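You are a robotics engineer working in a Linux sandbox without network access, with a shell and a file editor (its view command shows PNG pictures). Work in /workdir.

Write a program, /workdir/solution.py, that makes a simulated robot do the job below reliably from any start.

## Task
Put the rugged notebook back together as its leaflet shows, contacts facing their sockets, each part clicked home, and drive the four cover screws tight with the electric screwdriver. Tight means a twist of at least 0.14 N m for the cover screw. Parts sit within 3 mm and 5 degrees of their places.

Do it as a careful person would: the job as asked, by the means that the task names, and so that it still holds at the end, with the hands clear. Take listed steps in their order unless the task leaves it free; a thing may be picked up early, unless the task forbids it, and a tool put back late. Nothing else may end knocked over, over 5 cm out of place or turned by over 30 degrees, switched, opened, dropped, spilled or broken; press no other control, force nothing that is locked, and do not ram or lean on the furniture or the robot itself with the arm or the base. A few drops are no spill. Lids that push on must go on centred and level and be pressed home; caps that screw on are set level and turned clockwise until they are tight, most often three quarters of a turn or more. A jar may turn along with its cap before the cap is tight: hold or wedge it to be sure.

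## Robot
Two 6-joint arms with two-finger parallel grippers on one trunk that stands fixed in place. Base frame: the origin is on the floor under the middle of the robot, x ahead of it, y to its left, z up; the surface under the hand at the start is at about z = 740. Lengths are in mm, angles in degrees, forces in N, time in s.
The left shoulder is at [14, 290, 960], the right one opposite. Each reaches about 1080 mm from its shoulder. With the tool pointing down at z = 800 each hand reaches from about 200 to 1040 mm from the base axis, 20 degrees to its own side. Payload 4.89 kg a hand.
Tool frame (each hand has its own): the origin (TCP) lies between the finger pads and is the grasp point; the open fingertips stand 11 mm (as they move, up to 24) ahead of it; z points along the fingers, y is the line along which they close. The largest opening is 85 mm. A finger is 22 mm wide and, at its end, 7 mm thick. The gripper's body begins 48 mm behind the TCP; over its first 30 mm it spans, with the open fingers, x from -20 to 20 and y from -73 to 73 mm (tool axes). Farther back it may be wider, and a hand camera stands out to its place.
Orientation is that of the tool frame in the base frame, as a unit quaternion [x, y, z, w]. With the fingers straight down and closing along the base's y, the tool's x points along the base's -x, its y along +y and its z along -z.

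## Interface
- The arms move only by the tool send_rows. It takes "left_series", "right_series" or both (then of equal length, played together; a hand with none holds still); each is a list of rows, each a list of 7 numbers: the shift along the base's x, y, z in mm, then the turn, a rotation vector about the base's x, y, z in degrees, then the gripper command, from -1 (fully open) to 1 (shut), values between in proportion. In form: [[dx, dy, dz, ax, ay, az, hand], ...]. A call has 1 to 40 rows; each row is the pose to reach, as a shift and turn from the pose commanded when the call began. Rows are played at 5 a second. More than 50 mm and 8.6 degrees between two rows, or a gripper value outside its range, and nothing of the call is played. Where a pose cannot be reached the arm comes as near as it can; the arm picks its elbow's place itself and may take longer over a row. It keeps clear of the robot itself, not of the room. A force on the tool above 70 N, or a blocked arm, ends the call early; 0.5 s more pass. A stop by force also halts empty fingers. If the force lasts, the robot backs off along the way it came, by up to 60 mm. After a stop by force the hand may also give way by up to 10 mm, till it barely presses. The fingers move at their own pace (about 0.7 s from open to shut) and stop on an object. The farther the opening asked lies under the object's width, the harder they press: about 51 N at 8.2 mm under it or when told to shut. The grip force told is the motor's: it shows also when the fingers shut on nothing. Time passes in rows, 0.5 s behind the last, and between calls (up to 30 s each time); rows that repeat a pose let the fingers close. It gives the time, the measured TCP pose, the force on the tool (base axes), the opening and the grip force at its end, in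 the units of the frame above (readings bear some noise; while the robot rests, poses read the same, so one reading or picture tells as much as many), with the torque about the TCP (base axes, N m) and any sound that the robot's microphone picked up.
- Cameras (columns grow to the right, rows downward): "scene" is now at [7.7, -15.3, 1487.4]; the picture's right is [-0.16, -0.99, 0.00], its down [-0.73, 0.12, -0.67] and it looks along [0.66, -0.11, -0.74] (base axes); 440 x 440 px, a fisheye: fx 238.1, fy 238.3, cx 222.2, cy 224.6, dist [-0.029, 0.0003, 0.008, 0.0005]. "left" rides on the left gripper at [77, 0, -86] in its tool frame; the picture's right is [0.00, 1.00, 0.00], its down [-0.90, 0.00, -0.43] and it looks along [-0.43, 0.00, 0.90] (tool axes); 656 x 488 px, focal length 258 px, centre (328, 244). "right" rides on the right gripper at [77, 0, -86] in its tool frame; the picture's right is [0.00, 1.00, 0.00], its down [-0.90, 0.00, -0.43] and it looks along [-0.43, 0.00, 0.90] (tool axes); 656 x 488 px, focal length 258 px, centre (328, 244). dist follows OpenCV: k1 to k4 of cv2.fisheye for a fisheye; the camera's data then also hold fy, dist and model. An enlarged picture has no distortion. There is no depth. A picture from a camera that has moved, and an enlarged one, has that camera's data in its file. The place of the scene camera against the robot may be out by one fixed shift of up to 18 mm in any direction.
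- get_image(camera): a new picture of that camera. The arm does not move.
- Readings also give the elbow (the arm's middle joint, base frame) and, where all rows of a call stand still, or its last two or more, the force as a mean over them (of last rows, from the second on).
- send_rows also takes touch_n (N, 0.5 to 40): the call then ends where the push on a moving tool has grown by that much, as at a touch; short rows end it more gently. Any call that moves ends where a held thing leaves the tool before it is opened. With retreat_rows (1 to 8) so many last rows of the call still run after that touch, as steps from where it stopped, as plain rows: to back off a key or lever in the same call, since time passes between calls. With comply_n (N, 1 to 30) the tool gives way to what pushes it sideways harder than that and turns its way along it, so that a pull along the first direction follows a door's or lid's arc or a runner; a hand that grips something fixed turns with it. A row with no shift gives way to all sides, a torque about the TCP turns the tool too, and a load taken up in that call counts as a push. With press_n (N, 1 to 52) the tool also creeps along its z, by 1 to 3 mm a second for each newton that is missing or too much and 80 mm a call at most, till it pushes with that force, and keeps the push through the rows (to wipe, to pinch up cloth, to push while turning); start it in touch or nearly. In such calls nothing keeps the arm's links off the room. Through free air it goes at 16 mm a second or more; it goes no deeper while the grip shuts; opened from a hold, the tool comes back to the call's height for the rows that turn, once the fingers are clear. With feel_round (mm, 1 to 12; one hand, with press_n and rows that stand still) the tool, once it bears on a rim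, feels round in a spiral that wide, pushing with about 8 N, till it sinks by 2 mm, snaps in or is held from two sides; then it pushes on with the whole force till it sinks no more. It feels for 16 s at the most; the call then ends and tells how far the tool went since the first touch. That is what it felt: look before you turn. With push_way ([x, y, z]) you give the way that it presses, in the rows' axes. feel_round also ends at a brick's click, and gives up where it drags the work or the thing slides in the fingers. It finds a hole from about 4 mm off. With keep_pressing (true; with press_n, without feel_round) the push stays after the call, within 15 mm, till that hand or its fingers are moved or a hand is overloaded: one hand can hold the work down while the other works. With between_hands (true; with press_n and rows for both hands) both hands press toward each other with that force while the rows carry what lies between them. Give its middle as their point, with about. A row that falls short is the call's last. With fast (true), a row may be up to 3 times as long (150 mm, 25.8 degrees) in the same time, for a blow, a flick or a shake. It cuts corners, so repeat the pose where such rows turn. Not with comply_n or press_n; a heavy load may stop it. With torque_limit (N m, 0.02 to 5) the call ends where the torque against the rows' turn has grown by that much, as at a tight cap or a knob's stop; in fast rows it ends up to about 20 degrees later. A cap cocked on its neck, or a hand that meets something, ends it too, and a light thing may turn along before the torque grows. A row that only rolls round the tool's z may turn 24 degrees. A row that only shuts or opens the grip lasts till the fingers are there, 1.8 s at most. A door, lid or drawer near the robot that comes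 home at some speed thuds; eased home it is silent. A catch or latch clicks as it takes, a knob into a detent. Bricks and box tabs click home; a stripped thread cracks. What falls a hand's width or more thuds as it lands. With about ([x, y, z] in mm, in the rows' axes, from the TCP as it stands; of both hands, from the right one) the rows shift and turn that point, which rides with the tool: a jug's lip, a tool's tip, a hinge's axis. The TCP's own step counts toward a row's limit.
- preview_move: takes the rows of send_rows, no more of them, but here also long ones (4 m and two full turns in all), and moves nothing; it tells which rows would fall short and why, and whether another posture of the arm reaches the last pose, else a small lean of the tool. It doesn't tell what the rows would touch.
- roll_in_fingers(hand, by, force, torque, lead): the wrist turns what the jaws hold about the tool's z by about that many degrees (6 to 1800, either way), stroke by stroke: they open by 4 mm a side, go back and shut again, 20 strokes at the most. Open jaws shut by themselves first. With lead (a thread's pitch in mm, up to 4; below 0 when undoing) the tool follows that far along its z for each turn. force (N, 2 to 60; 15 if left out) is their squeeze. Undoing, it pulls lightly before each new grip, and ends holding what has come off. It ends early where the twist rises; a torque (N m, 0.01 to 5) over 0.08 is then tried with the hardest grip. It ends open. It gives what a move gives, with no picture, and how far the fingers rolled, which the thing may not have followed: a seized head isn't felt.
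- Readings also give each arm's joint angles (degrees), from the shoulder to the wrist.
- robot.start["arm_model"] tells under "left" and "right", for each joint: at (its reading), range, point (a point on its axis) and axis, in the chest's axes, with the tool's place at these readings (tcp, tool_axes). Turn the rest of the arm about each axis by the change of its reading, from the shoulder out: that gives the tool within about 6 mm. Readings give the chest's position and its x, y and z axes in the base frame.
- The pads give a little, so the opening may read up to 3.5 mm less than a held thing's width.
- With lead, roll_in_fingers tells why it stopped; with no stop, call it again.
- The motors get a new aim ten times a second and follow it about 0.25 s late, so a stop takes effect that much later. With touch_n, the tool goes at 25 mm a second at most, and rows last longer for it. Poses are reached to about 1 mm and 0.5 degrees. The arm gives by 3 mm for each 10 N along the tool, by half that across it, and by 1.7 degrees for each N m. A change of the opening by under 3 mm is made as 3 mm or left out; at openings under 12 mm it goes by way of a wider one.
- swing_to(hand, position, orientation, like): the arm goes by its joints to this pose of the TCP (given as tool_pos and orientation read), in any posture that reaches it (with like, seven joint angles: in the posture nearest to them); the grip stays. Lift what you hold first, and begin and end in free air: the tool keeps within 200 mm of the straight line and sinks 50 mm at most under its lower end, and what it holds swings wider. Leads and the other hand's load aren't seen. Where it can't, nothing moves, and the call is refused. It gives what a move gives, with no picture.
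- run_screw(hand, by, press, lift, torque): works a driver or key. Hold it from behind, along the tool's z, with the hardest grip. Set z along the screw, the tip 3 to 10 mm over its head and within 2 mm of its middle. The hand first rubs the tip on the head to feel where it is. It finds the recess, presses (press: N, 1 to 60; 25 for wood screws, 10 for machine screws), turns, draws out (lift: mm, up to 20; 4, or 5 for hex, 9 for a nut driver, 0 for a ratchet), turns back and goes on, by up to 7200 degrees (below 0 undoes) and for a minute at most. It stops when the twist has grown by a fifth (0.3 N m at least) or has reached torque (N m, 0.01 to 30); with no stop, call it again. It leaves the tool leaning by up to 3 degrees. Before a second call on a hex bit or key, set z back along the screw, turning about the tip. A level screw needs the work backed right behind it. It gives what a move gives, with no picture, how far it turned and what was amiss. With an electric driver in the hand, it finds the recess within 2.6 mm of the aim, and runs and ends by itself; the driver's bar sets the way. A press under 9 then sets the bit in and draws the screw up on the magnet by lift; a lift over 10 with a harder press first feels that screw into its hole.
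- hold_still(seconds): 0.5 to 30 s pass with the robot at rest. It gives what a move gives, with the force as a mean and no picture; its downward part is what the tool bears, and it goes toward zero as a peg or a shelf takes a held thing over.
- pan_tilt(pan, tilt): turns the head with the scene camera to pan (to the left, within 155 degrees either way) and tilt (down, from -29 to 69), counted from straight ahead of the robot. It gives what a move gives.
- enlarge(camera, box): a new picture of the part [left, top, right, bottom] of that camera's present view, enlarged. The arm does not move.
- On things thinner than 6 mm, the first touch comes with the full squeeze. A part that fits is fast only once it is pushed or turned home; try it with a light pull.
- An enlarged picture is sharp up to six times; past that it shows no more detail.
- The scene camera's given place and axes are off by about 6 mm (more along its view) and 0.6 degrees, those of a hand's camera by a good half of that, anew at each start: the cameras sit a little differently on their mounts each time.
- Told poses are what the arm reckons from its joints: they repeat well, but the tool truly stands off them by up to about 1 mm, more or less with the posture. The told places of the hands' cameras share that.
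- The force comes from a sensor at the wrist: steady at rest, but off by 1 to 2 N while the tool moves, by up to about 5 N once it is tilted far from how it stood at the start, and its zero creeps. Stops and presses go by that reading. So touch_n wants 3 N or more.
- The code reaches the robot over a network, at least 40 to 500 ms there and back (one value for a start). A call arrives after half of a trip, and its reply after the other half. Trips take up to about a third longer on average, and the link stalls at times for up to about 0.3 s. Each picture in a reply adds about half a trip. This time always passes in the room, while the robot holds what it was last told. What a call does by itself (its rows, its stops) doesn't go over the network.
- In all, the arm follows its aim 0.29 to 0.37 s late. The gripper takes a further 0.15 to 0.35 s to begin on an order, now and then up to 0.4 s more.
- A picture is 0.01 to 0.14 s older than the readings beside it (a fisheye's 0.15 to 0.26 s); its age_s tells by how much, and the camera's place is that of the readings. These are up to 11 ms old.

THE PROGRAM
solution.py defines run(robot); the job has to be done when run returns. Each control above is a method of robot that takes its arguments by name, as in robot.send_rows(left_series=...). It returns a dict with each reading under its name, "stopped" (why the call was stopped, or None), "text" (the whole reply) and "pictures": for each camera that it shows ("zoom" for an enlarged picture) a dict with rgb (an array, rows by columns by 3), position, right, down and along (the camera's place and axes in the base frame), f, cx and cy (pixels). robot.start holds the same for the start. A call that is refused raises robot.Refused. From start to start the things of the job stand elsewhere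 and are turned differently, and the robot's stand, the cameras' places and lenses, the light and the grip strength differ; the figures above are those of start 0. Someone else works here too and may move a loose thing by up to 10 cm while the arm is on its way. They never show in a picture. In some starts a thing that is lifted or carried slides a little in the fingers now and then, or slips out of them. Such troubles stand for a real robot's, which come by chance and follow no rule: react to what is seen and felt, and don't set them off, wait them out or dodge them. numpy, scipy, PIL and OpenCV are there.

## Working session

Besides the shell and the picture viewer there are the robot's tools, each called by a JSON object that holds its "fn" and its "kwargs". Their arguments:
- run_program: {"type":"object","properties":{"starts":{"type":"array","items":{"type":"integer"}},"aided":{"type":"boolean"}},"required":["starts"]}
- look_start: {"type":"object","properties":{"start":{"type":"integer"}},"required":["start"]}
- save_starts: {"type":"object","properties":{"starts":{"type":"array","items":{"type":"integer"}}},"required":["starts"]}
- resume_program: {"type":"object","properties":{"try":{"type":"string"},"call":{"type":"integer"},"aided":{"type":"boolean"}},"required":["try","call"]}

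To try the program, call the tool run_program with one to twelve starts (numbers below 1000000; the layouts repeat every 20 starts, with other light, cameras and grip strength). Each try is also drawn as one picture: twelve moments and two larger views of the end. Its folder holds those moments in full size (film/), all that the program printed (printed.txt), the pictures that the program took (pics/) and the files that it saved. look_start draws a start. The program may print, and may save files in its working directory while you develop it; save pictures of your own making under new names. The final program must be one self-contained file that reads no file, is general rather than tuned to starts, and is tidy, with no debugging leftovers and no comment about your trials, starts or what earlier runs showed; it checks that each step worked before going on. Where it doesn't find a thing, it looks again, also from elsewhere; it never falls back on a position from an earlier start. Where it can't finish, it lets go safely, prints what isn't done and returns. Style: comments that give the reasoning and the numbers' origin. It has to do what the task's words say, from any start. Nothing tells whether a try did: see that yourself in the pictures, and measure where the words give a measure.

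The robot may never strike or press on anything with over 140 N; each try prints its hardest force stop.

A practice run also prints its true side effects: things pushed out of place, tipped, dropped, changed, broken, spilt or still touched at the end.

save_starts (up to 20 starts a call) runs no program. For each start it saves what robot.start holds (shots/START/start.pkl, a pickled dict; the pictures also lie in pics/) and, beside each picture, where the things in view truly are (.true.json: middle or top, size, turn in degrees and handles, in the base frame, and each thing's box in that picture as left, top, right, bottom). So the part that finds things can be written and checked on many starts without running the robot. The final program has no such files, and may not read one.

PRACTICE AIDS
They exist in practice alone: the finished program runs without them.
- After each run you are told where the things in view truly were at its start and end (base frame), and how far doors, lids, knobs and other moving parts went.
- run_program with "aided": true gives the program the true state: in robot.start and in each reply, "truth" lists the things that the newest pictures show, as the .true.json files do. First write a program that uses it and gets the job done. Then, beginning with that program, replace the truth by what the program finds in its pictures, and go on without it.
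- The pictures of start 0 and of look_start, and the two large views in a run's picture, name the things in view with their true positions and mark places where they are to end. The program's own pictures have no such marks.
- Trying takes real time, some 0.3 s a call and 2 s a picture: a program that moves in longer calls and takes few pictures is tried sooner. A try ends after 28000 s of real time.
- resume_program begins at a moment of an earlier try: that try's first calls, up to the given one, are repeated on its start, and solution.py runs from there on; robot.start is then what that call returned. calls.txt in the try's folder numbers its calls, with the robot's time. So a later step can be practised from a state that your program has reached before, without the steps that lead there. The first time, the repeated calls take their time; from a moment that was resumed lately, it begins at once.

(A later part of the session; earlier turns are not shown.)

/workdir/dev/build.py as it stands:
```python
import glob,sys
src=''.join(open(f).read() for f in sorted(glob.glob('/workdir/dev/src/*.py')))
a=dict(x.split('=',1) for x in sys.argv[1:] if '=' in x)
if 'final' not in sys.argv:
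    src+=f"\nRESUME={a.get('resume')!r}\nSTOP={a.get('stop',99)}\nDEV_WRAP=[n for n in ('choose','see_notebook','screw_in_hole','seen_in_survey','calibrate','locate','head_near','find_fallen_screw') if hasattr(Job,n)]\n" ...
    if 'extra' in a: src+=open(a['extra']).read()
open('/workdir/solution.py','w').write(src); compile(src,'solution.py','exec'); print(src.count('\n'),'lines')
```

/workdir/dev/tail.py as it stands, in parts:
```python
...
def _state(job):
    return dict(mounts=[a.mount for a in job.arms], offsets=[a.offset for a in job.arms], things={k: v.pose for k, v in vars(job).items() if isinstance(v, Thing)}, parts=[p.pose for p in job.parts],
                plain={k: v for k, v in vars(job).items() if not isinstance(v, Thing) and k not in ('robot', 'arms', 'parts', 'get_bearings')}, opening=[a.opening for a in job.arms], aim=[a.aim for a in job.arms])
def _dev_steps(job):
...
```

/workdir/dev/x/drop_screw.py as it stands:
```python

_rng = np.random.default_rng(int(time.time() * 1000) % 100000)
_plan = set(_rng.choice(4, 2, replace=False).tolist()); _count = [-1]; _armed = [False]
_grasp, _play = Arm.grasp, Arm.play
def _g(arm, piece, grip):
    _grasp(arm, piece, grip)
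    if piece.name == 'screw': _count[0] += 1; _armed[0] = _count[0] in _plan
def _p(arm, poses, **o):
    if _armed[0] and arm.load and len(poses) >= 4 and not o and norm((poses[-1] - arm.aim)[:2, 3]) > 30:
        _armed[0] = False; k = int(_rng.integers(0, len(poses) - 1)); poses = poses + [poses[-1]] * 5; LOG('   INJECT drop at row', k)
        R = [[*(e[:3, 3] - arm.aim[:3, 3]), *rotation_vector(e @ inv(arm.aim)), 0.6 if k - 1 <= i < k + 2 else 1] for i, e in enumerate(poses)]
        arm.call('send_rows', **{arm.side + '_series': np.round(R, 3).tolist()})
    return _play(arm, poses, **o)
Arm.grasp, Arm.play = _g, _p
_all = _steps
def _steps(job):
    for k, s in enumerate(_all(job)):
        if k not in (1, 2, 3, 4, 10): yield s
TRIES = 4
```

```bash
cd /workdir; cat dev/src/e_bench.py
```

```text
# ----------------------------------------------------------------------------------------------
# The bench: finding things on it and getting about over it
# ----------------------------------------------------------------------------------------------

# The TCP's height on the way. It keeps fingertips and loads over the notebook's feet, 50 above the table,
# and is no higher, so that whatever slips does not fall far.
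WAY_HEIGHT = TABLE + 92
HANDLE_RADIUS = 27.0    # over the corners of the driver's handle
# The part of the table that the arms reach, in squares that one enlarged picture resolves.
TILES, TILE_HALF = [(x, y) for x in (450, 780) for y in (165, -165, 495, -495)], 170
# The clear ground round the notebook, in its frame. The hands keep to it: beyond stand the leaflet and other jobs' gear.
BENCH_LOW, BENCH_HIGH = (-270, -400), (275, 590)
PATCH_HALF = 130    # of the squares of it that one enlarged picture from a hand resolves a screw in


def within(frame, low, high, point):
    """Whether the point is over the rectangle with these corners in that frame."""
    local = apply(inv(frame), point)[:2]
    return np.all((local >= low) & (local <= high))


def flat_on_table(frame):
    return pose((frame[0, 3], frame[1, 3], TABLE), (0, 0, yaw_of(frame)))


def gap(first, second, radius):
    """How far a point on the rim of a thing moves from one of its poses to the other, at the most."""
    between = inv(first) @ second
    return norm(between[:3, 3]) + radius * np.radians(norm(rotation_vector(between)))


class Bench:
    def __init__(self, robot):
        self.robot = robot
        self.arms = [Arm(robot, "left"), Arm(robot, "right")]
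        self.notebook = Thing("notebook", NOTEBOOK_EDGES, TABLE, 3)
        self.driver = screwdriver()
        self.upright = None                # the top of the standing driver, the one tall thing among the work
        self.scene_offset = np.zeros(3)    # what the scene camera's told place is out by
        self.tiles = []

    # -- Getting about

    def clearance(self, arm, hand):
        """The gap between the standing driver and the hand or its wrist."""
        if self.upright is None:
            return np.inf
        centres, radii = arm.balls(hand)
        beside, over = norm((centres - self.upright)[:, :2], axis=1) - HANDLE_RADIUS, centres[:, 2] - self.upright[2]
        return min(np.hypot(np.maximum(beside, 0), np.maximum(over, 0)) - radii)

    def move(self, arm, goal, opening=None, height=WAY_HEIGHT):
        """Up to the way's height, across and down; round the robot's side of the driver where that is in the way.

        The fingers go to the new `opening` only once they are up.
        """
        first, last = (arm.within_reach(raised(end, height - end[2, 3]), end[:3, 3], 2) if end[2, 3] < height else end
                       for end in (arm.aim, goal))
        route = [first, last]
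        gaps = [self.clearance(arm, hand) for hand in [first] + arm.path(first, last, 15)]
        if min(gaps) < min(20, gaps[0], gaps[-1]) - 1:
            lane = self.upright[0] - 150
            route[1:1] = [moved_to(end, (min(end[0, 3], lane), end[1, 3], end[2, 3])) for end in route]
        for point in route:
            if not np.allclose(point, arm.aim) and not np.allclose(point, goal):
                arm.go(point)
            arm.opening = arm.opening if opening is None else opening
        arm.go(goal, settle=1)

    def park(self, arm):
        """Out to its own side, clear of the work, of the other arm and of the scene camera's view."""
        place = shift(430, arm.sign * 560, TABLE + 310)
        if norm(arm.aim[:3, 3] - place[:3, 3]) > 10:
            self.move(arm, place)

    def travel(self, arm, goal, opening=None, height=WAY_HEIGHT):
        self.park(self.arms[arm is self.arms[0]])
        self.move(arm, goal, opening, height)

    def arm_for(self, point):
        """The arm that is at work already, if it reaches the point with ease, else the nearer one."""
        return min(self.arms, key=lambda arm: max(750, norm(point - arm.shoulder)) + 0.01 * norm(point - arm.aim[:3, 3]))

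    def choose(self, grip, places, turns=(0, 180)):
        """The arm and the variant of the grip that leave most room at each of the thing's `places`.

        The grip may be turned about the fingers, or leant in the plane of the pads where a straight one
        is out of reach. Else the camera is best on the robot's side, away from the leaflet's stand.
        """
        def merit(arm, turn, lean):
            hands = [place @ grip @ spin(turn) @ pose(turn=(0, lean, 0)) for place in places]
            reach = min(min(arm.spare_reach(hand), ROLL_RANGE - abs(arm.roll(hand))) for hand in hands)
            room = min(self.clearance(arm, hand) for hand in hands)
            return (20 * min(reach, 3) + min(room, 20) - 2 * abs(lean) - 0.05 * abs(yaw_of(hands[0]))
                    + 0.005 * arm.sign * sum(hand[1, 3] for hand in hands))

        arm, turn, lean = max(itertools.product(self.arms, turns, range(-12, 13)), key=lambda option: merit(*option))
        return arm, grip @ spin(turn) @ pose(turn=(0, lean, 0))

    # -- Finding things

    def survey(self):
        """Enlarged pictures of the whole table from the scene camera, with the arms out of the way."""
        for arm in self.arms:
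            self.park(arm)
        scene = self.robot.get_image(camera="scene")["pictures"]["scene"]
        axes, size = np.array([scene["right"], scene["down"], scene["along"]]), np.array(scene["rgb"].shape[1::-1])
        self.tiles = []
        for tile in TILES:
            corners = square(tile, TILE_HALF + 70, TABLE) + square(tile, TILE_HALF - 40, self.driver.rest + 20)
            rays = (np.array(corners) - scene["position"]) @ axes.T
            angles = np.arctan2(norm(rays[:, :2], axis=1), rays[:, 2])    # a fisheye draws angles, near enough
            pixels = (scene["cx"], scene["cy"]) + scene["f"] * angles[:, None] * unit(rays[:, :2])
            self.tiles.append(self.robot.enlarge(camera="scene", box=zoom_box(pixels, size))["pictures"]["zoom"])

    def seen_in_survey(self, thing, slack=LEVEL):
        """The likeliest few poses of the thing in the last survey."""
        fits = [search(View(picture, offset=self.scene_offset), thing, tile, TILE_HALF, thing.rest, slack)
                for picture, tile in zip(self.tiles, TILES)]
        fits.sort(key=lambda found: -found.merit)
        return [found.pose for found in fits[:3] if found.merit > 0.5]

    def overlook(self, y):
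        """Four pictures, with their middles, of the bench's whole depth round this y of the notebook's, from high up."""
        middle = apply(self.notebook.pose, (0, y, 0))
        arm = self.arms[int(y < 0)]
        self.travel(arm, arm.viewpoint(middle, 450), OPEN)
        return [(arm.look(square(each, PATCH_HALF + 40, TABLE)), each) for each in square(middle, PATCH_HALF, TABLE)]

    def calibrate(self, arm, first):
        """Finds the notebook and how the arm's camera really sits on its mount, from the four nuts.

        Turning the hand tells an offset of the camera from one of the notebook; changes of height
        and lean tell a tilt of the camera from an offset. The first arm says where the notebook
        is, and the second one's readings are shifted to agree.
        """
        nuts, sightings = [(x, y, NUT_HEIGHT) for x, y in HOLES], []
        for yaw, lean, height in ((0, 0, 270), (80, 0, 250), (0, 25, 260), (-80, 0, 250), (0, 0, 200)):
            places = apply(self.notebook.pose, nuts)
            self.travel(arm, arm.viewpoint(places.mean(0), height, yaw, lean), OPEN)
            if first and not sightings:
                view = arm.look(apply(self.notebook.pose, NOTEBOOK_EDGES[:, :3]), margin=45)
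                found = search(view, self.notebook, places.mean(0), 60, TABLE, AFLOAT)
                if found.merit < FOUND:
                    raise Trouble("the notebook is not where it seemed to be")
                self.notebook.pose, places = flat_on_table(found.pose), apply(found.pose, nuts)
            view = arm.look(places, margin=35)
            for nut, place in zip(nuts, places):
                found = best(fit([view], NUT, guess, (5, 5, 3, 0.01, 0.01, 0.01), 1)
                             for guess in candidates(view, NUT, place, 15, place[2], 0.6, [0], 2))
                if found.score > 0.5 and found.seen == 1:
                    sightings.append((view, nut, view.project(found.position)))

        def misses(values):
            notebook, mount = self.notebook.pose @ pose(values[:3], values[3:6]), pose(values[6:9], values[9:])
            # A nut is seen to 0.3 mm from 250 mm off. The notebook lies flat; a camera is out by some mm and 0.5 degrees.
            return np.concatenate([(view.pixels(apply(inv(view.told @ mount) @ notebook, nut)) - pixel)
                                   * 250 / view.focal / 0.3 for view, nut, pixel in sightings]
                                  + [values / (20, 20, 0.7, 0.1, 0.1, 5, 5, 5, 8, 0.5, 0.5, 0.5)])

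        result = least_squares(misses, np.zeros(12), loss="soft_l1")
        if len(sightings) < 12 or np.median(np.abs(result.fun)) > 1:
            raise Trouble("the notebook's nuts do not show clearly")
        seen = self.notebook.pose @ pose(result.x[:3], result.x[3:6])
        if first:
            self.notebook.pose = flat_on_table(seen)
        arm.correct(pose(result.x[6:9], result.x[9:]), (self.notebook.pose - seen)[:3, 3])

    def get_bearings(self):
        """Finds the notebook and the driver from afar, then calibrates the cameras on the notebook."""
        self.robot.pan_tilt(pan=0, tilt=50)
        self.survey()
        notebooks, drivers = (self.seen_in_survey(thing, AFLOAT) for thing in (self.notebook, self.driver))
        if not notebooks or not drivers:
            raise Trouble("the notebook or the screwdriver is not in sight")
        self.notebook.pose = flat_on_table(notebooks[0])
        self.upright = np.array([*drivers[0][:2, 3], self.driver.rest])
        for arm in self.arms[::-1]:
            self.calibrate(arm, arm is self.arms[1])
        error = (self.notebook.pose - notebooks[0])[:3, 3]
        self.scene_offset, self.driver.pose = self.scene_offset + error, pose(error) @ drivers[0]
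        self.locate(self.driver)
        self.upright = self.driver.pose[:3, 3]

    def hover_over(self, point, height):
        """Brings a camera over the point, or as near to that as the standing driver allows; returns its arm."""
        arm = self.arm_for(point)
        hand = arm.viewpoint(point, height, off=15)
        while self.clearance(arm, hand) < 15:
            hand = arm.within_reach(shift(-10, 0, 10) @ hand, point)
        self.travel(arm, hand, OPEN)
        return arm

    def examine(self, thing, point, heights):
        """Looks for the thing from right above `point`: close by, then as far off as it may have been moved."""
        for _ in range(3):
            if not within(self.notebook.pose, BENCH_LOW, BENCH_HIGH, point):
                break
            arm, tried = self.hover_over(point, 170 + thing.radius), []
            for half, z in itertools.product((35, 140), heights):
                if z == heights[0]:
                    view = arm.look(square(point, half + thing.radius, z))
                tried.append((settle_pose([view], thing, search(view, thing, point, half, z).pose), view))
                if tried[-1][0].merit > SURE:
                    break
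            found, view = max(tried, key=lambda each: each[0].merit)
            if found.merit < 0.5:
                return None
            moved, point = norm(found.position[:2] - point[:2]), found.position
            if moved < 50:
                thing.pose = found.pose
                return view if found.merit > FOUND else None
        return None

    def places_to_look(self, thing):
        """Where it was last seen, where the survey showed it, and where it seems to be from high over the bench."""
        if thing.pose is not None:
            yield thing.pose[:3, 3]
        yield from (guess[:3, 3] for guess in self.seen_in_survey(thing))
        for y in (-140, 330):
            fits = [search(view, thing, middle, PATCH_HALF + 10, thing.rest, AFLOAT) for view, middle in self.overlook(y)]
            yield from (found.position for found in sorted(fits, key=lambda found: -found.merit) if found.merit > 0.45)

    def locate(self, thing, heights=()):
        """Sets the thing's pose and returns the picture that shows it. `heights` are others that it may lie on."""
        for point in self.places_to_look(thing):
            view = self.examine(thing, np.array([*point[:2], thing.rest]), [thing.rest, *(set(heights) - {thing.rest})])
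            if view:
                return view
        raise Trouble(f"the {thing.name} is nowhere to be seen")

    def find_notebook(self):
        """Looks for the notebook anew. The calibrated pose is the finer one, and is kept if it still holds."""
        known = self.notebook.pose
        self.locate(self.notebook)
        seen = flat_on_table(self.notebook.pose)
        self.notebook.pose = known if gap(known, seen, 100) < 2.5 else seen

    def see_notebook(self, arm):
        """The notebook's pose as seen from where the hand stands, which takes out the arm's own error there.

        If it has been moved, its new pose is noted and None is returned. The fingers and their load
        may hide up to two thirds of its edges, so it is the better fit that counts, not the score.
        """
        known, yaw = self.notebook.pose, yaw_of(self.notebook.pose)
        view = arm.look(apply(known, self.notebook.edges[:, :3]), margin=25)
        here = fit([view], self.notebook.edges, known, (0.5, 0.5, 0.1, 0.02, 0.02, 0.1), 1.5)
        there = search(view, self.notebook, known[:3, 3], 110, TABLE, yaws=(yaw - 15, yaw + 15))
        if max(here.merit, there.merit) < 0.25:
            raise Trouble("the notebook is no longer where it was")
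        if there.merit < here.merit + 0.06 or gap(known, flat_on_table(there.pose), 100) < 2.5:
            return here.pose
        self.notebook.pose = flat_on_table(there.pose)
        return None
```

```bash
cd /workdir; cat dev/src/f_job.py
```

```text
# ----------------------------------------------------------------------------------------------
# The job
# ----------------------------------------------------------------------------------------------

TRIES = 8
RIM = -99.0          # the middle of the bay's rim on the side away from the slot, in the notebook's frame
SCREW_SET = 33.4     # the height in that frame at which a screw's tip meets its thread
HEAD_LOOSE, HEAD_TIGHT = 48.0, 44.0    # and those of its head's top before and after driving
SCREW_GROUND = -110.0    # the y in that frame of the middle of the ground that screws are carried over


class Job(Bench):
    def __init__(self, robot):
        super().__init__(robot)
        self.parts = parts_in_order()
        self.screw = cover_screw()
        self.stand = Thing("screw stand", STAND_EDGES, TABLE, 2)
        self.block = Thing("tool block", BLOCK_EDGES, TABLE, 2)
        self.undisturbed = []    # pictures of the screws' ground from when the stand was full
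        self.served, self.tight = set(), set()    # the holes that a screw was let go over, and those driven tight

    def steps(self):
        """The job's steps in their order, each with the words for it."""
        yield "finding the notebook and the screwdriver", self.get_bearings, ()
        for part in self.parts:
            yield f"fitting the {part.name}", self.slide_in if part.edges is DRIVE_EDGES else self.lay_in, (part,)
        for number, hole in enumerate(HOLES, 1):
            yield f"setting screw {number} in its hole", self.set_screw, (hole,)
        yield "driving the screws and putting the screwdriver back", self.drive_screws, ()

    # -- The parts

    def pick(self, part):
        """Finds the part and grips it; returns the arm."""
        seat = self.notebook.pose @ part.seat
        overview = self.locate(part, (TABLE, seat[2, 3], TABLE + 28, TABLE + DECK))
        arm, grip = self.choose(part.grip, [part.pose, seat])
        self.travel(arm, arm.within_reach(raised(part.pose @ grip, 45), part.pose[:3, 3], 2), part.opening)
        # A last look, in case it was moved meanwhile; with the first one it gives the pose in depth too.
        view = arm.look(apply(part.pose, part.edges[:, :3]), margin=15)
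        found = settle_pose([overview, view], part, part.pose)
        if fit([view], part.edges, found.pose, np.full(6, 0.3), 1).score < 0.4:
            raise Trouble(f"the {part.name} no longer lies where it was seen")
        part.pose = found.pose
        arm.grasp(part, grip)
        return arm

    def click_home(self, arm, **options):
        """Presses ever harder until the catch is heard; catches take up to 45 N."""
        for force in (25, 38, 52):
            if "snap" not in arm.heard:
                arm.press(force, **options)
        return "snap" in arm.heard

    def check_seated(self, arm, part, edges):
        """Looks at the part from above; it has to lie within the task's 3 mm and 5 degrees of its place."""
        self.travel(arm, arm.viewpoint(apply(self.notebook.pose, part.seat[:3, 3]), 230), OPEN)
        self.see_notebook(arm)
        seat = self.notebook.pose @ part.seat
        found = fit([arm.look(apply(seat, part.edges[:, :3]), margin=15)], edges, seat, (2, 2, 1, 1, 1, 2))
        if found.score < 0.5 or gap(seat, found.pose, 0) > 3 or norm(rotation_vector(inv(seat) @ found.pose)) > 5:
            raise Trouble(f"the {part.name} does not lie in its place")

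    def lower_into_seat(self, arm, part):
        for _ in range(4):
            hand = self.notebook.pose @ part.seat @ arm.grip
            self.travel(arm, raised(hand, max(WAY_HEIGHT - hand[2, 3], 20)))
            if arm.see_grip() < 0.5:
                raise Trouble(f"the {part.name} sits askew in the fingers")
            notebook = self.see_notebook(arm)
            if notebook is None:
                continue
            hand = notebook @ part.seat @ arm.grip
            arm.feel(raised(hand, 14), raised(hand, -4))
            # A light push that gives way sideways lets the guides' bevels centre it.
            arm.press(12, comply_n=2)
            if arm.pose[2, 3] - hand[2, 3] < 3:
                return
            arm.back_off()
        raise Trouble(f"the {part.name} does not go down into its place")

    def lay_in(self, part):
        """Lowers a part into the bay and presses it home."""
        arm = self.pick(part)
        self.notebook.edges = self.notebook.outline = NOTEBOOK_EDGES
        if part.edges is COVER_EDGES:    # turning on the way would swing a corner into the tool block
            self.move(arm, moved_to(self.notebook.pose @ arm.grip, (*arm.aim[:2, 3], WAY_HEIGHT)))
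        self.lower_into_seat(arm, part)
        clicked, hand = self.click_home(arm, comply_n=3), self.notebook.pose @ part.seat @ arm.grip
        arm.set_fingers(min(part.opening, part.width + 10))
        arm.back_off()
        if not clicked:
            # A grip may slide under the push; fingertips cannot. They go astride a tab or handle, else shut.
            arm.opening = part.opening if part.width < 20 else 0.0
            arm.go(raised(hand, 35), settle=3)
            arm.feel(raised(hand, 25), raised(hand, -6))
            clicked = self.click_home(arm)
            arm.back_off()
        if part.edges is COVER_EDGES:
            self.notebook.edges = self.notebook.outline = CLOSED_NOTEBOOK_EDGES
        self.check_seated(arm, part, part.edges)
        if not clicked:
            raise Trouble(f"the {part.name} did not click")

    def out_of_slot(self, part):
        """How far the drive stands out of its place, if it lies in line with the slot."""
        if part.pose is not None:
            x, y, z = (inv(self.notebook.pose @ part.seat) @ part.pose)[:3, 3]
            if abs(x) < 5 and abs(z) < 10 and y > -5:
                return y
        return np.inf

    def enter_slot(self, part):
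        """Slides the drive in by its bezel. It stops 22 mm short, while a finger has room behind the bezel."""
        arm, seat = self.pick(part), self.notebook.pose @ part.seat
        out = self.out_of_slot(part)
        if out > 127:    # its nose is outside the slot: square it up 10 mm before that, clear of its foam pad
            out = 138
            ready = seat @ shift(0, out, 8) @ arm.grip
            arm.go(raised(arm.aim, max(8, ready[2, 3] - arm.aim[2, 3])), step=10)
            arm.go(ready, step=15, settle=1)
        if arm.see_grip() < 0.5:
            raise Trouble(f"the {part.name} sits askew in the fingers")
        if arm.feel(seat @ shift(y=out) @ arm.grip, seat @ shift(y=22) @ arm.grip, force=10, step=4):
            arm.go(seat @ shift(y=138) @ arm.grip, step=8)
            raise Trouble(f"the {part.name} caught in the slot")
        arm.set_fingers(part.opening)
        arm.go(raised(arm.aim, 33))

    def slide_in(self, part):
        """Puts the drive into its slot and pushes it home with the shut fingers."""
        if self.out_of_slot(part) > 95:    # any deeper, the slot carries it
            self.enter_slot(part)
        seat, inward = self.notebook.pose @ part.seat, -self.notebook.pose[:3, 1]
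        arm, helper = self.arms if inward[1] < 0 else self.arms[::-1]
        # The bezel's face is at y = 73 and the shut fingers are 12 thick there; x = -6 keeps them off the eject button.
        home = seat @ shift(-6, 73 + 12, 28.5)
        self.travel(arm, home @ shift(0, self.out_of_slot(part) + 15, 44), 0.0)
        arm.set_fingers(0.0)
        arm.go(raised(arm.aim, -44), step=15)
        # The notebook slides at about 25 N, less than the catch may take, so the other hand holds it down.
        rim = self.notebook.pose @ shift(0, RIM, DECK + finger_length(0))
        self.move(helper, raised(rim, 20), 0.0)
        helper.feel(raised(rim, 6), raised(rim, -6))
        helper.press(35, keep_pressing=True)
        arm.heard = ""
        arm.feel(arm.aim, home @ shift(y=-6), force=10, step=3)
        clicked = self.click_home(arm, push_way=inward.tolist())
        part.pose = seat @ shift(y=max(0, (inv(home) @ arm.pose)[1, 3]))
        arm.back_off(-inward)
        helper.back_off()
        self.check_seated(arm, part, BEZEL_EDGES)
        if not clicked:
            raise Trouble(f"the {part.name} did not click")

    # -- The screws

    def head_near(self, view, top):
        """The fit of a standing screw's head within 3.5 mm of the point `top`."""
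        return best(fit([view], SCREW_HEAD, guess, SPOT, 0.8)
                    for guess in candidates(view, SCREW_HEAD, top, 3.5, top[2], 0.2, [0], 2))

    def screw_in_hole(self, arm, hole):
        top = apply(self.notebook.pose, (*hole, HEAD_LOOSE))
        return self.head_near(arm.look(square(top, 12, top[2])), top).score > FOUND

    def ground_under(self, view, pixel):
        """The point on the notebook, the stand or the table that a fallen screw at this pixel lies on."""
        for height, frame, low, high in ((DECK, self.notebook.pose, DECK_LOW, DECK_HIGH),
                                         (STAND_HEIGHT, self.stand.pose, (-15, -61), (15, 61))):
            point = view.on_level(pixel, TABLE + height + 4) - (0, 0, 4)
            if within(frame, low, high, point):
                return point
        return view.on_level(pixel, TABLE + 4) - (0, 0, 4)

    def find_fallen_screw(self, hole):
        """The pose of a screw that has fallen. It shows by what has changed since the stand was full."""
        known = [*apply(self.notebook.pose, [(*each, HEAD_LOOSE) for each in HOLES if each != hole]),
                 *apply(self.stand.pose, np.add(STAND_HOLES, (0, 0, 10)))]
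        spots = [(plain, self.ground_under(view, pixel))
                 for (before, middle), (view, _) in zip(self.undisturbed, self.overlook(SCREW_GROUND))
                 for plain, pixel in changes(before, view, middle, PATCH_HALF + 10, TABLE, known)]
        for _, point in sorted(spots, key=lambda spot: -spot[0])[:5]:
            view = self.hover_over(point, 170).look(square(point, 30, point[2]))
            score, screw = match_silhouette(view, SCREW_SOLIDS, SCREW_POSTURES, point, 10)
            if score < 0.3:    # a screw has 0.35 to 0.55
                continue
            if 45 < tilt_of(screw) < 135:
                return screw
            # On its tip or on its head it has much the same outline; the recess tells.
            head = self.head_near(view, view.on_level(view.project(apply(screw, (0, 0, 14))), point[2] + 14) + (0, 0, 2))
            if head.score > 0.68:
                return head.pose @ shift(z=-SCREW_LENGTH)
            self.topple(view.on_level(view.project(apply(screw, (0, 0, 12))), point[2] + 4) - (0, 0, 4))
            raise Trouble("a fallen screw stood on its head")
        raise Trouble("the stand is empty and no fallen screw is to be seen")

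    def topple(self, point):
        """Brushes the shut fingers over a screw that stands on its head, since it cannot be set in like that."""
        arm, hand = self.choose(shift(z=9 + finger_length(0)), [pose(point)], (0, 90, -90))
        start, end = (pose(point) @ hand @ shift(y=y) for y in (-17, 6))
        self.travel(arm, raised(start, 30), 0.0)
        arm.set_fingers(0.0)
        if not arm.feel(arm.aim, start):
            arm.feel(start, end)

    def take_lying_screw(self, screw):
        """The right hand takes it, since it is going to lie on its side by one of the holes at the right rim."""
        arm = self.arms[1]
        hand = arm.within_reach(screw @ LYING_GRIP, screw[:3, 3], 1)
        if self.clearance(arm, hand) < -10:    # the balls allow for wide open fingers
            raise Trouble("a fallen screw lies too close to the screwdriver")
        self.travel(arm, arm.within_reach(raised(hand, 35), screw[:3, 3], 1), self.screw.opening)
        self.screw.pose = raised(screw, -2)    # so that the fingertips find the ground by touch
        arm.grasp(self.screw, inv(screw) @ hand)
        arm.grip = inv(screw) @ hand
        return arm

    def take_standing_screw(self, screw):
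        arm, grip = self.choose(self.screw.grip, [screw], (0, 90, -90))
        top = apply(screw, (0, 0, SCREW_LENGTH))
        self.travel(arm, arm.within_reach(raised(screw @ grip, 35), top, 2), self.screw.opening)
        head = self.head_near(arm.look(square(top, 12, top[2])), top)
        if head.score < FOUND:
            raise Trouble("the screw no longer stands where it was seen")
        self.screw.pose = pose(head.position - (0, 0, SCREW_LENGTH), (0, 0, yaw_of(grip)))    # it is round: face the hand
        arm.grasp(self.screw, spin(-yaw_of(grip)) @ grip)
        return arm

    def take_screw(self, hole):
        """Takes a screw from the stand or, once that is empty, one that has fallen; returns the arm."""
        view = self.locate(self.stand)
        fits = [fit([view], SCREW_ON_BLUE, pose(apply(self.stand.pose, each)), SPOT, 1.5) for each in STAND_HOLES]
        if not self.undisturbed or all(found.score > FOUND for found in fits):
            self.undisturbed = self.overlook(SCREW_GROUND)
        screw = best(fits).pose if best(fits).score > FOUND else self.find_fallen_screw(hole)
        arm = self.take_standing_screw(screw) if tilt_of(screw) < 45 else self.take_lying_screw(screw)
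        arm.go(raised(arm.aim, 16), step=6)
        return arm

    def set_screw(self, hole):
        """Stands a screw in the hole, with the fingers, since the bit is not magnetic."""
        mouth = self.notebook.pose @ shift(*hole, DECK)
        if hole in self.served and self.screw_in_hole(self.hover_over(mouth[:3, 3], 150), hole):
            return
        arm = self.take_screw(hole)
        # A hand on its side comes from beyond the rim, a little from behind, which keeps its wrist bent and its forearm high.
        holding = spin(-70 if tilt_of(arm.grip) > 45 else 0) @ shift(z=SCREW_SET - DECK) @ arm.grip
        self.travel(arm, raised(mouth @ holding, WAY_HEIGHT - (mouth @ holding)[2, 3]))
        found = fit([arm.look(square(mouth[:3, 3], 12, mouth[2, 3]))], COVER_HOLE, mouth, SPOT, 2.5)
        if found.score < 0.7:
            raise Trouble("the screw's hole does not show")
        hand = found.pose @ holding
        arm.feel(raised(hand, 12), raised(hand, -4), force=3, step=1)
        if abs(arm.pose[2, 3] - hand[2, 3]) > 1.8:
            arm.press(8, feel_round=4, push_way=[0, 0, -1])
        self.served.add(hole)
        arm.set_fingers(self.screw.opening)
        arm.back_off()
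        if not self.screw_in_hole(arm, hole):
            raise Trouble("the screw does not stand in its hole")

    # -- The screwdriver

    def way_out(self, arm, mouth, yaw):
        """The hand's poses from the driver standing in its block to its tip 16 mm over it.

        At the end of the arm's reach the driver tips a little about the hole's mouth, as the loose fit allows.
        """
        standing = pose(mouth, (0, 0, yaw)) @ shift(z=DRIVER_LENGTH - BLOCK_DEPTH)
        return [arm.within_reach(standing @ shift(z=lift) @ arm.grip, mouth, 1) for lift in np.arange(0, BLOCK_DEPTH + 17, 4)]

    def take_driver(self):
        driver = self.driver
        overview = self.locate(driver)
        self.upright = None
        arm, grip = self.choose(driver.grip, [driver.pose], (0, 90, 180, 270))
        self.upright = driver.pose[:3, 3]
        above = arm.within_reach(raised(driver.pose @ grip, 60), self.upright, 2)
        self.travel(arm, above, driver.opening, above[2, 3])
        view = arm.look(apply(driver.pose, DRIVER_EDGES[:, :3]), margin=15)
        found = fit([overview, view], DRIVER_EDGES, driver.pose, (3, 3, 0.5, 1, 1, 3))
        if found.score < FOUND:
            raise Trouble("the screwdriver no longer stands where it was seen")
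        driver.pose, mouth = found.pose, apply(found.pose, (0, 0, BLOCK_DEPTH - DRIVER_LENGTH))
        self.block.pose = pose((*mouth[:2], TABLE), (0, 0, yaw_of(found.pose)))
        arm.grasp(driver, grip)
        self.upright = None
        arm.see_grip()
        if not arm.play(self.way_out(arm, mouth, yaw_of(found.pose))):
            raise Trouble("the screwdriver sticks in its block")
        return arm

    def over(self, arm, place, height):
        """The hand's pose that holds the driver upright, its tip `height` over `place`, its camera toward the robot."""
        return pose(place, (0, 0, -yaw_of(arm.grip))) @ shift(z=DRIVER_LENGTH + height) @ arm.grip

    def drive_screws(self):
        arm = self.take_driver()
        for hole in HOLES:
            for _ in range(3):
                if hole in self.tight:
                    break
                head = apply(self.notebook.pose, (*hole, HEAD_LOOSE))
                self.move(arm, arm.within_reach(self.over(arm, head, 35), head, 2))
                arm.see_grip()
                arm.go(self.over(arm, head, 6), step=15, settle=2)
                arm.call("run_screw", hand=arm.side, by=7200, press=12, lift=4)
                tip = apply(arm.pose @ inv(arm.grip), (0, 0, -DRIVER_LENGTH))
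                if "twist has grown" in arm.stopped and tip[2] < TABLE + HEAD_TIGHT:
                    self.tight.add(hole)
                arm.aim = arm.pose
                arm.back_off()
        self.put_driver_back(arm)
        if len(self.tight) < len(HOLES):
            raise Trouble("a screw is not tight")

    def put_driver_back(self, arm):
        mouth, yaw = apply(self.block.pose, (0, 0, BLOCK_HEIGHT)), yaw_of(self.block.pose)
        aside = mouth + (-60, arm.sign * 90, 0)
        tip = apply(arm.pose @ inv(arm.grip), (0, 0, -DRIVER_LENGTH))
        if tip[2] < mouth[2] + 8:    # straight up first, out of whatever the bit is in
            arm.go(arm.within_reach(raised(arm.aim, mouth[2] + 16 - tip[2]), tip, 1), step=10)
        self.move(arm, arm.within_reach(self.over(arm, aside, 16), aside, 2))
        view = arm.look(square(mouth, 110, mouth[2]))
        found = search(view, self.block, mouth, 40, TABLE)
        if found.merit > 0.5:
            mouth = fit([view], BLOCK_HOLE, found.pose @ shift(z=BLOCK_HEIGHT), SPOT).position
        arm.go(self.way_out(arm, mouth, yaw)[-1], settle=1)
        arm.see_grip()
        way = self.way_out(arm, mouth, yaw)[::-1]
        arm.go(way[0], settle=1)
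        for _ in range(5):    # a brush against the hole's wall ends a call too
            before = arm.pose[2, 3]
            arm.play([hand for hand in way if hand[2, 3] < before], touch_n=6)
            if before - arm.pose[2, 3] < 2:    # the bit bears on the hole's rim
                arm.press(9, feel_round=4)
                arm.play([raised(arm.aim, 4)] * 2)
                arm.aim = arm.pose
            if arm.pose[2, 3] - way[-1][2, 3] < 8:
                break
        else:
            raise Trouble("the screwdriver does not go into its block")
        arm.set_fingers(self.driver.opening)
        arm.go(arm.within_reach(raised(arm.aim, 60), arm.aim[:3, 3], 2))
        self.upright = self.driver.pose[:3, 3]

    # -- After trouble

    def put_back(self):
        """Sets down whatever a hand still holds where it was taken from."""
        for arm in self.arms:
            piece = arm.load
            if piece is self.driver:
                self.put_driver_back(arm)
            elif piece:
                self.move(arm, raised(arm.origin, 25))
                arm.feel(arm.aim, raised(arm.origin, -3), force=6)
                arm.set_fingers(piece.opening)

    def attempt(self, words, step, arguments):
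        """Tries a step until it has worked. A new try starts with empty hands and a fresh look at the notebook."""
        for number in range(TRIES):
            try:
                if number and step != self.get_bearings:
                    self.put_back()
                    self.find_notebook()
                step(*arguments)
                return True
            except (Trouble, self.robot.Refused) as trouble:
                print(f"Trouble in {words}: {trouble}.")
        return False

    def withdraw(self):
        """Leaves the hands empty and clear of the work."""
        for action, arguments in [(self.put_back, ())] + [(self.park, (arm,)) for arm in self.arms]:
            try:
                action(*arguments)
            except (Trouble, self.robot.Refused) as trouble:
                print(f"Trouble in withdrawing: {trouble}.")


def run(robot):
    job = Job(robot)
    left_to_do = list(itertools.dropwhile(lambda step: job.attempt(*step), job.steps()))
    job.withdraw()
    print(f"Not done: {'; '.join(step[0] for step in left_to_do)}." if left_to_do else "The notebook is back together.")
```

```bash
cd /workdir; sed -i "s/k not in ('robot', 'arms', 'parts', 'get_bearings')/k not in ('robot', 'arms', 'parts', 'get_bearings', 'undisturbed')/" dev/tail.py; python3 dev/build.py extra=dev/x/drop_screw.py; ls runs | tail -5; cat dev/st.py
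```

```text
1495 lines
034_start9
035_start0
035_start11
035_start5
035_start7
import sys,glob,re
for d in sorted(glob.glob(f'/workdir/runs/{sys.argv[1]}_start*'),key=lambda d:int(d.split('start')[1])):
    try: L=open(d+'/log.txt').read().split('\n')
    except: continue
    step=0; ev=[]; sn=[]
    for l in L:
        if l.startswith('====='): step=int(l.split()[1])
        if l.startswith('#'): n=l.split()[0]
        if l.startswith('!!!!!') and 'back together' not in l: ev.append(f'{step}{n}:'+l.split(': ',1)[-1][:60])
        m=re.search(r'true_grip .* s([\d.]+) d (.*)',l)
        if m:
            v=[float(x) for x in m.group(2).split()]
            if max(map(abs,v[:3]))>2.5 or max(map(abs,v[3:]))>2.2 or float(m.group(1))<.65: ev.append(f'{step}{n}:grip s{m.group(1)} {v}')
        if 'feel_round' in l: ev.append(f'{step}{n}:feel_round z{l.split("[")[1].split()[2]}')
        if 'its limit' in l: ev.append(f'{step}{n}:LIMIT')
        if 'see_notebook' in l and '-> None' in l: ev.append(f'{step}{n}:nb moved')
        if 'Traceback' in l: ev.append('CRASH')
        if 'snap' in l: sn.append((re.search(r"_n': ([\d.]+)",l) or [0,'?'])[1])
    print(d.split('start')[1],[l for l in L if l.startswith('END')][0][:9] if any(l.startswith('END') for l in L) else 'running','/'.join(sn),' | '.join(ev))
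```

{"fn": "run_program", "kwargs": {"starts": [0,5,7,11], "aided": true}}

```text
start 0: the program ran to its end; ended at 333 s after 217 calls; force stops 0; side effects: none; picture: runs/036_start0/film.png
truly, at the start (base frame, mm): short memory module middle [841.0, 93.0, 756.0], turned -94.0 degrees; tabbed hard disk middle [832.0, 223.0, 749.0], turned -82.0 degrees; flat battery pack middle [549.0, 237.0, 748.0], turned -91.0 degrees; modular optical drive middle [686.0, 190.0, 771.0], turned 160.0 degrees; vented base cover middle [641.0, -426.0, 747.0], turned -86.0 degrees; cover screw middle [850.0, -367.0, 752.0], turned -88.0 degrees; cover screw middle [851.0, -397.0, 752.0], turned -88.0 degrees; cover screw middle [852.0, -427.0, 752.0], turned -88.0 degrees; cover screw middle [853.0, -457.0, 752.0], turned -88.0 degrees; rugged notebook middle [690.0, -120.0, 765.0], turned -90.0 degrees; foam rib middle [841.0, 93.0, 747.0], turned -94.0 degrees; blue screw stand middle [851.0, -412.0, 745.0], turned -88.0 degrees; electric cross screwdriver middle [875.0, -170.0, 899.0], turned -88.0 degrees; cooler fan middle [640.0, 405.0, 748.0], turned -90.0 degrees; boot stick middle [570.0, 460.0, 767.0], turned -90.0 degrees; heat sink middle [780.0, 405.0, 760.0], turned -90.0 degrees
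truly, at the end (base frame, mm): short memory module middle [841.0, 93.0, 756.0], turned -94.0 degrees; tabbed hard disk middle [832.0, 223.0, 749.0], turned -82.0 degrees; flat battery pack middle [549.0, 237.0, 748.0], turned -91.0 degrees; modular optical drive middle [686.0, 190.0, 771.0], turned 160.0 degrees; vented base cover middle [690.0, -185.0, 784.0], turned -90.0 degrees; cover screw middle [592.0, -102.0, 780.0], turned -88.0 degrees; cover screw middle [592.0, -268.0, 780.0], turned -177.0 degrees; cover screw middle [788.0, -268.0, 780.0], turned -147.0 degrees; cover screw middle [788.0, -102.0, 780.0], turned -87.0 degrees; boot stick middle [570.0, 460.0, 767.0], turned -90.0 degrees; processor middle [580.0, 560.0, 755.0], turned -90.0 degrees; processor rest middle [580.0, 560.0, 746.0], turned -90.0 degrees; stick holder middle [570.0, 460.0, 747.0], turned -90.0 degrees; thumb nut middle [650.0, 555.0, 755.0], turned -90.0 degrees; thumb nut middle [650.0, 500.0, 755.0], turned -90.0 degrees; cooler fan middle [640.0, 405.0, 748.0], turned -90.0 degrees
truly, parts that move: way bar (green end pushed in: it drives in; red: o slides from -5 (shut) to 5 (open) mm: 5 at the start, 5 to 5 on the way, 5 at the end; electric cross screwdriver shaft turns from 0 (shut) to 360 (open) degrees: 0 at the start, 0 to 0 on the way, 0 at the end
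Trouble in setting screw 2 in its hole: the screw slipped out of the fingers.
Trouble in setting screw 2 in its hole: the screw slipped out of the fingers.
Trouble in setting screw 4 in its hole: a fallen screw stood on its head.
The notebook is back together.

start 5: the program ran to its end; ended at 443 s after 276 calls; force stops 0; side effects: none; picture: runs/036_start5/film.png
truly, at the start (base frame, mm): short memory module middle [799.0, 294.0, 756.0], turned -104.0 degrees; tabbed hard disk middle [806.0, 483.0, 749.0], turned -121.0 degrees; flat battery pack middle [525.0, 382.0, 748.0], turned -99.0 degrees; modular optical drive middle [653.0, 370.0, 771.0], turned -177.0 degrees; vented base cover middle [564.0, -231.0, 747.0], turned 177.0 degrees; cover screw middle [896.0, -105.0, 752.0], turned -90.0 degrees; cover screw middle [896.0, -135.0, 752.0], turned -90.0 degrees; foam block middle [653.0, 372.0, 749.0], turned -87.0 degrees; foam rib middle [799.0, 294.0, 747.0], turned -104.0 degrees; rugged notebook middle [640.0, 80.0, 765.0], turned -90.0 degrees; electric cross screwdriver middle [836.0, 46.0, 899.0], turned -82.0 degrees; way bar (green end pushed in: it drives in; red: o middle [831.0, 45.0, 848.0], slid to 5.0 (shut -5.0, open 5.0); leaflet middle [982.0, 358.0, 873.0], turned -92.0 degrees; heat sink middle [730.0, 605.0, 760.0], turned -90.0 degrees; cooler fan middle [590.0, 605.0, 748.0], turned -90.0 degrees; electric cross screwdriver shaft middle [836.0, 46.0, 795.0], turned to 0.0 degrees (shut 0.0, open 360.0)
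truly, at the end (base frame, mm): short memory module middle [799.0, 294.0, 756.0], turned -104.0 degrees; tabbed hard disk middle [806.0, 483.0, 749.0], turned -121.0 degrees; flat battery pack middle [525.0, 382.0, 748.0], turned -99.0 degrees; modular optical drive middle [653.0, 370.0, 771.0], turned -177.0 degrees; vented base cover middle [640.0, 14.0, 784.0], turned -90.0 degrees; cover screw middle [737.0, -69.0, 780.0], turned -161.0 degrees; cover screw middle [738.0, 97.0, 780.0], turned -88.0 degrees; cover screw middle [542.0, 97.0, 780.0], turned -97.0 degrees; boot stick middle [520.0, 660.0, 767.0], turned -90.0 degrees; stick holder middle [520.0, 660.0, 747.0], turned -90.0 degrees; cooler fan middle [590.0, 605.0, 748.0], turned -90.0 degrees; thumb nut middle [600.0, 700.0, 755.0], turned -90.0 degrees; processor middle [530.0, 760.0, 755.0], turned -90.0 degrees; processor rest middle [530.0, 760.0, 746.0], turned -90.0 degrees; heat sink middle [730.0, 605.0, 760.0], turned -90.0 degrees; long memory module middle [730.0, 696.0, 765.0], turned -90.0 degrees
truly, parts that move: way bar (green end pushed in: it drives in; red: o slides from -5 (shut) to 5 (open) mm: 5 at the start, 5 to 5 on the way, 5 at the end; electric cross screwdriver shaft turns from 0 (shut) to 360 (open) degrees: 0 at the start, 0 to 0 on the way, 0 at the end
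Trouble in setting screw 3 in its hole: the screw slipped out of the fingers.
Trouble in setting screw 3 in its hole: the screw slipped out of the fingers.
Trouble in setting screw 3 in its hole: the fingers did not close on the screw.
Trouble in setting screw 4 in its hole: the fingers did not close on the screw.
Trouble in setting screw 4 in its hole: the fingers did not close on the screw.
Trouble in setting screw 4 in its hole: the fingers did not close on the screw.
Trouble in setting screw 4 in its hole: the fingers did not close on the screw.
Not done: setting screw 4 in its hole.

start 7: the program ran to its end; ended at 300 s after 198 calls; force stops 0; side effects: none; picture: runs/036_start7/film.png
truly, at the start (base frame, mm): short memory module middle [673.0, 323.0, 756.0], turned -70.0 degrees; tabbed hard disk middle [642.0, 462.0, 749.0], turned -97.0 degrees; flat battery pack middle [381.0, 441.0, 748.0], turned 89.0 degrees; modular optical drive middle [498.0, 405.0, 771.0], turned -173.0 degrees; vented base cover middle [442.0, -250.0, 747.0], turned -12.0 degrees; cover screw middle [670.0, -97.0, 752.0], turned -105.0 degrees; cover screw middle [662.0, -126.0, 752.0], turned -105.0 degrees; cover screw middle [654.0, -155.0, 752.0], turned -105.0 degrees; cover screw middle [647.0, -184.0, 752.0], turned -105.0 degrees; foam rib middle [673.0, 323.0, 747.0], turned -70.0 degrees; leaflet middle [834.0, 267.0, 873.0], turned -91.0 degrees; blue screw stand middle [658.0, -140.0, 745.0], turned -105.0 degrees; electric cross screwdriver middle [674.0, 103.0, 899.0], turned -90.0 degrees; heat sink middle [580.0, 605.0, 760.0], turned -90.0 degrees; way bar (green end pushed in: it drives in; red: o middle [670.0, 103.0, 848.0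], slid to 5.0 (shut -5.0, open 5.0); rugged notebook middle [490.0, 80.0, 765.0], turned -90.0 degrees
truly, at the end (base frame, mm): short memory module middle [673.0, 323.0, 756.0], turned -70.0 degrees; tabbed hard disk middle [642.0, 462.0, 749.0], turned -97.0 degrees; flat battery pack middle [381.0, 441.0, 748.0], turned 89.0 degrees; modular optical drive middle [498.0, 405.0, 771.0], turned -173.0 degrees; vented base cover middle [490.0, 15.0, 784.0], turned -90.0 degrees; cover screw middle [635.0, -123.0, 743.0], turned -123.0 degrees; cover screw middle [615.0, -141.0, 743.0], turned 54.0 degrees; boot stick middle [370.0, 660.0, 767.0], turned -90.0 degrees; cooler fan middle [440.0, 605.0, 748.0], turned -90.0 degrees; stick holder middle [370.0, 660.0, 747.0], turned -90.0 degrees; heat sink middle [580.0, 605.0, 760.0], turned -90.0 degrees; long memory module middle [580.0, 696.0, 765.0], turned -90.0 degrees; yellow power lead middle [590.0, -505.0, 743.0]; long memory module middle [580.0, 722.0, 765.0], turned -90.0 degrees; long memory module middle [580.0, 748.0, 765.0], turned -90.0 degrees; memory holder middle [580.0, 735.0, 746.0], turned -90.0 degrees
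truly, parts that move: way bar (green end pushed in: it drives in; red: o slides from -5 (shut) to 5 (open) mm: 5 at the start, 5 to 5 on the way, 5 at the end; electric cross screwdriver shaft turns from 0 (shut) to 360 (open) degrees: 0 at the start, 0 to 0 on the way, 0 at the end
Trouble in setting screw 2 in its hole: the screw slipped out of the fingers.
Trouble in setting screw 2 in its hole: the screw slipped out of the fingers.
Trouble in setting screw 3 in its hole: a fallen screw lies too close to the screwdriver.
Trouble in setting screw 3 in its hole: the fingers came down on something beside the screw.
Trouble in setting screw 3 in its hole: the fingers came down on something beside the screw.
Trouble in setting screw 3 in its hole: a fallen screw lies too close to the screwdriver.
Not done: setting screw 3 in its hole; setting screw 4 in its hole.

start 11: the program ran to its end; ended at 347 s after 227 calls; force stops 0; side effects: none; picture: runs/036_start11/film.png
truly, at the start (base frame, mm): short memory module middle [716.0, 63.0, 756.0], turned -93.0 degrees; tabbed hard disk middle [682.0, 297.0, 749.0], turned -85.0 degrees; flat battery pack middle [430.0, 268.0, 748.0], turned -82.0 degrees; modular optical drive middle [555.0, 272.0, 771.0], turned -175.0 degrees; vented base cover middle [518.0, -396.0, 747.0], turned -92.0 degrees; cover screw middle [695.0, -209.0, 752.0], turned -75.0 degrees; cover screw middle [702.0, -238.0, 752.0], turned -75.0 degrees; cover screw middle [710.0, -267.0, 752.0], turned -75.0 degrees; cover screw middle [718.0, -296.0, 752.0], turned -75.0 degrees; electric cross screwdriver middle [734.0, -78.0, 899.0], turned -87.0 degrees; blue screw stand middle [706.0, -253.0, 745.0], turned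 -75.0 degrees; way bar (green end pushed in: it drives in; red: o middle [729.0, -78.0, 848.0], slid to 5.0 (shut -5.0, open 5.0); rugged notebook middle [540.0, -70.0, 765.0], turned -90.0 degrees; yellow power plug middle [745.0, -595.0, 745.0], turned -90.0 degrees; electric cross screwdriver shaft middle [735.0, -78.0, 795.0], turned to 0.0 degrees (shut 0.0, open 360.0); foam rib middle [716.0, 63.0, 747.0], turned -93.0 degrees
truly, at the end (base frame, mm): short memory module middle [716.0, 63.0, 756.0], turned -93.0 degrees; tabbed hard disk middle [682.0, 297.0, 749.0], turned -85.0 degrees; flat battery pack middle [430.0, 268.0, 748.0], turned -82.0 degrees; modular optical drive middle [555.0, 272.0, 771.0], turned -175.0 degrees; vented base cover middle [541.0, -135.0, 784.0], turned -90.0 degrees; cover screw middle [639.0, -217.0, 780.0], turned 1.0 degrees; cover screw middle [638.0, -51.0, 780.0], turned -77.0 degrees; cover screw middle [443.0, -218.0, 780.0], turned -142.0 degrees; processor middle [430.0, 610.0, 755.0], turned -90.0 degrees; thumb nut middle [500.0, 550.0, 755.0], turned -90.0 degrees; stick holder middle [420.0, 510.0, 747.0], turned -90.0 degrees; processor rest middle [430.0, 610.0, 746.0], turned -90.0 degrees; cooler fan middle [490.0, 455.0, 748.0], turned -90.0 degrees; long memory module middle [630.0, 572.0, 765.0], turned -90.0 degrees; long memory module middle [630.0, 546.0, 765.0], turned -90.0 degrees; long memory module middle [630.0, 598.0, 765.0], turned -90.0 degrees
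truly, parts that move: way bar (green end pushed in: it drives in; red: o slides from -5 (shut) to 5 (open) mm: 5 at the start, 5 to 5 on the way, 5 at the end; electric cross screwdriver shaft turns from 0 (shut) to 360 (open) degrees: 0 at the start, 0 to 0 on the way, 0 at the end
Trouble in fitting the base cover: the base cover no longer lies where it was seen.
Trouble in setting screw 1 in its hole: the screw slipped out of the fingers.
Trouble in setting screw 2 in its hole: the screw slipped out of the fingers.
Trouble in setting screw 3 in its hole: a fallen screw stood on its head.
The notebook is back together.
```

```bash
cd /workdir; grep -n "=====\|!!!!!" runs/036_start5/log.txt; awk '/===== 8/{c++} c>=3' runs/036_start5/log.txt | cut -c1-230 | head -150
```

```text
1:===== 0 finding the notebook and the screwdriver call 0
49:===== 1 fitting the base cover call 36
92:===== 2 setting screw 1 in its hole call 62
132:===== 3 setting screw 2 in its hole call 85
165:===== 4 setting screw 3 in its hole call 105
189:!!!!! Trouble in setting screw 3 in its hole: the screw slipped out of the fingers.
200:===== 4 setting screw 3 in its hole call 123
223:!!!!! Trouble in setting screw 3 in its hole: the screw slipped out of the fingers.
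233:===== 4 setting screw 3 in its hole call 139
262:!!!!! Trouble in setting screw 3 in its hole: the fingers did not close on the screw.
272:===== 4 setting screw 3 in its hole call 160
310:===== 5 setting screw 4 in its hole call 186
338:!!!!! Trouble in setting screw 4 in its hole: the fingers did not close on the screw.
348:===== 5 setting screw 4 in its hole call 206
382:!!!!! Trouble in setting screw 4 in its hole: the fingers did not close on the screw.
392:===== 5 setting screw 4 in its hole call 232
425:!!!!! Trouble in setting screw 4 in its hole: the fingers did not close on the screw.
435:===== 5 setting screw 4 in its hole call 257
464:!!!!! Trouble in setting screw 4 in its hole: the fingers did not close on the screw.
467:!!!!! Not done: setting screw 4 in its hole.
```

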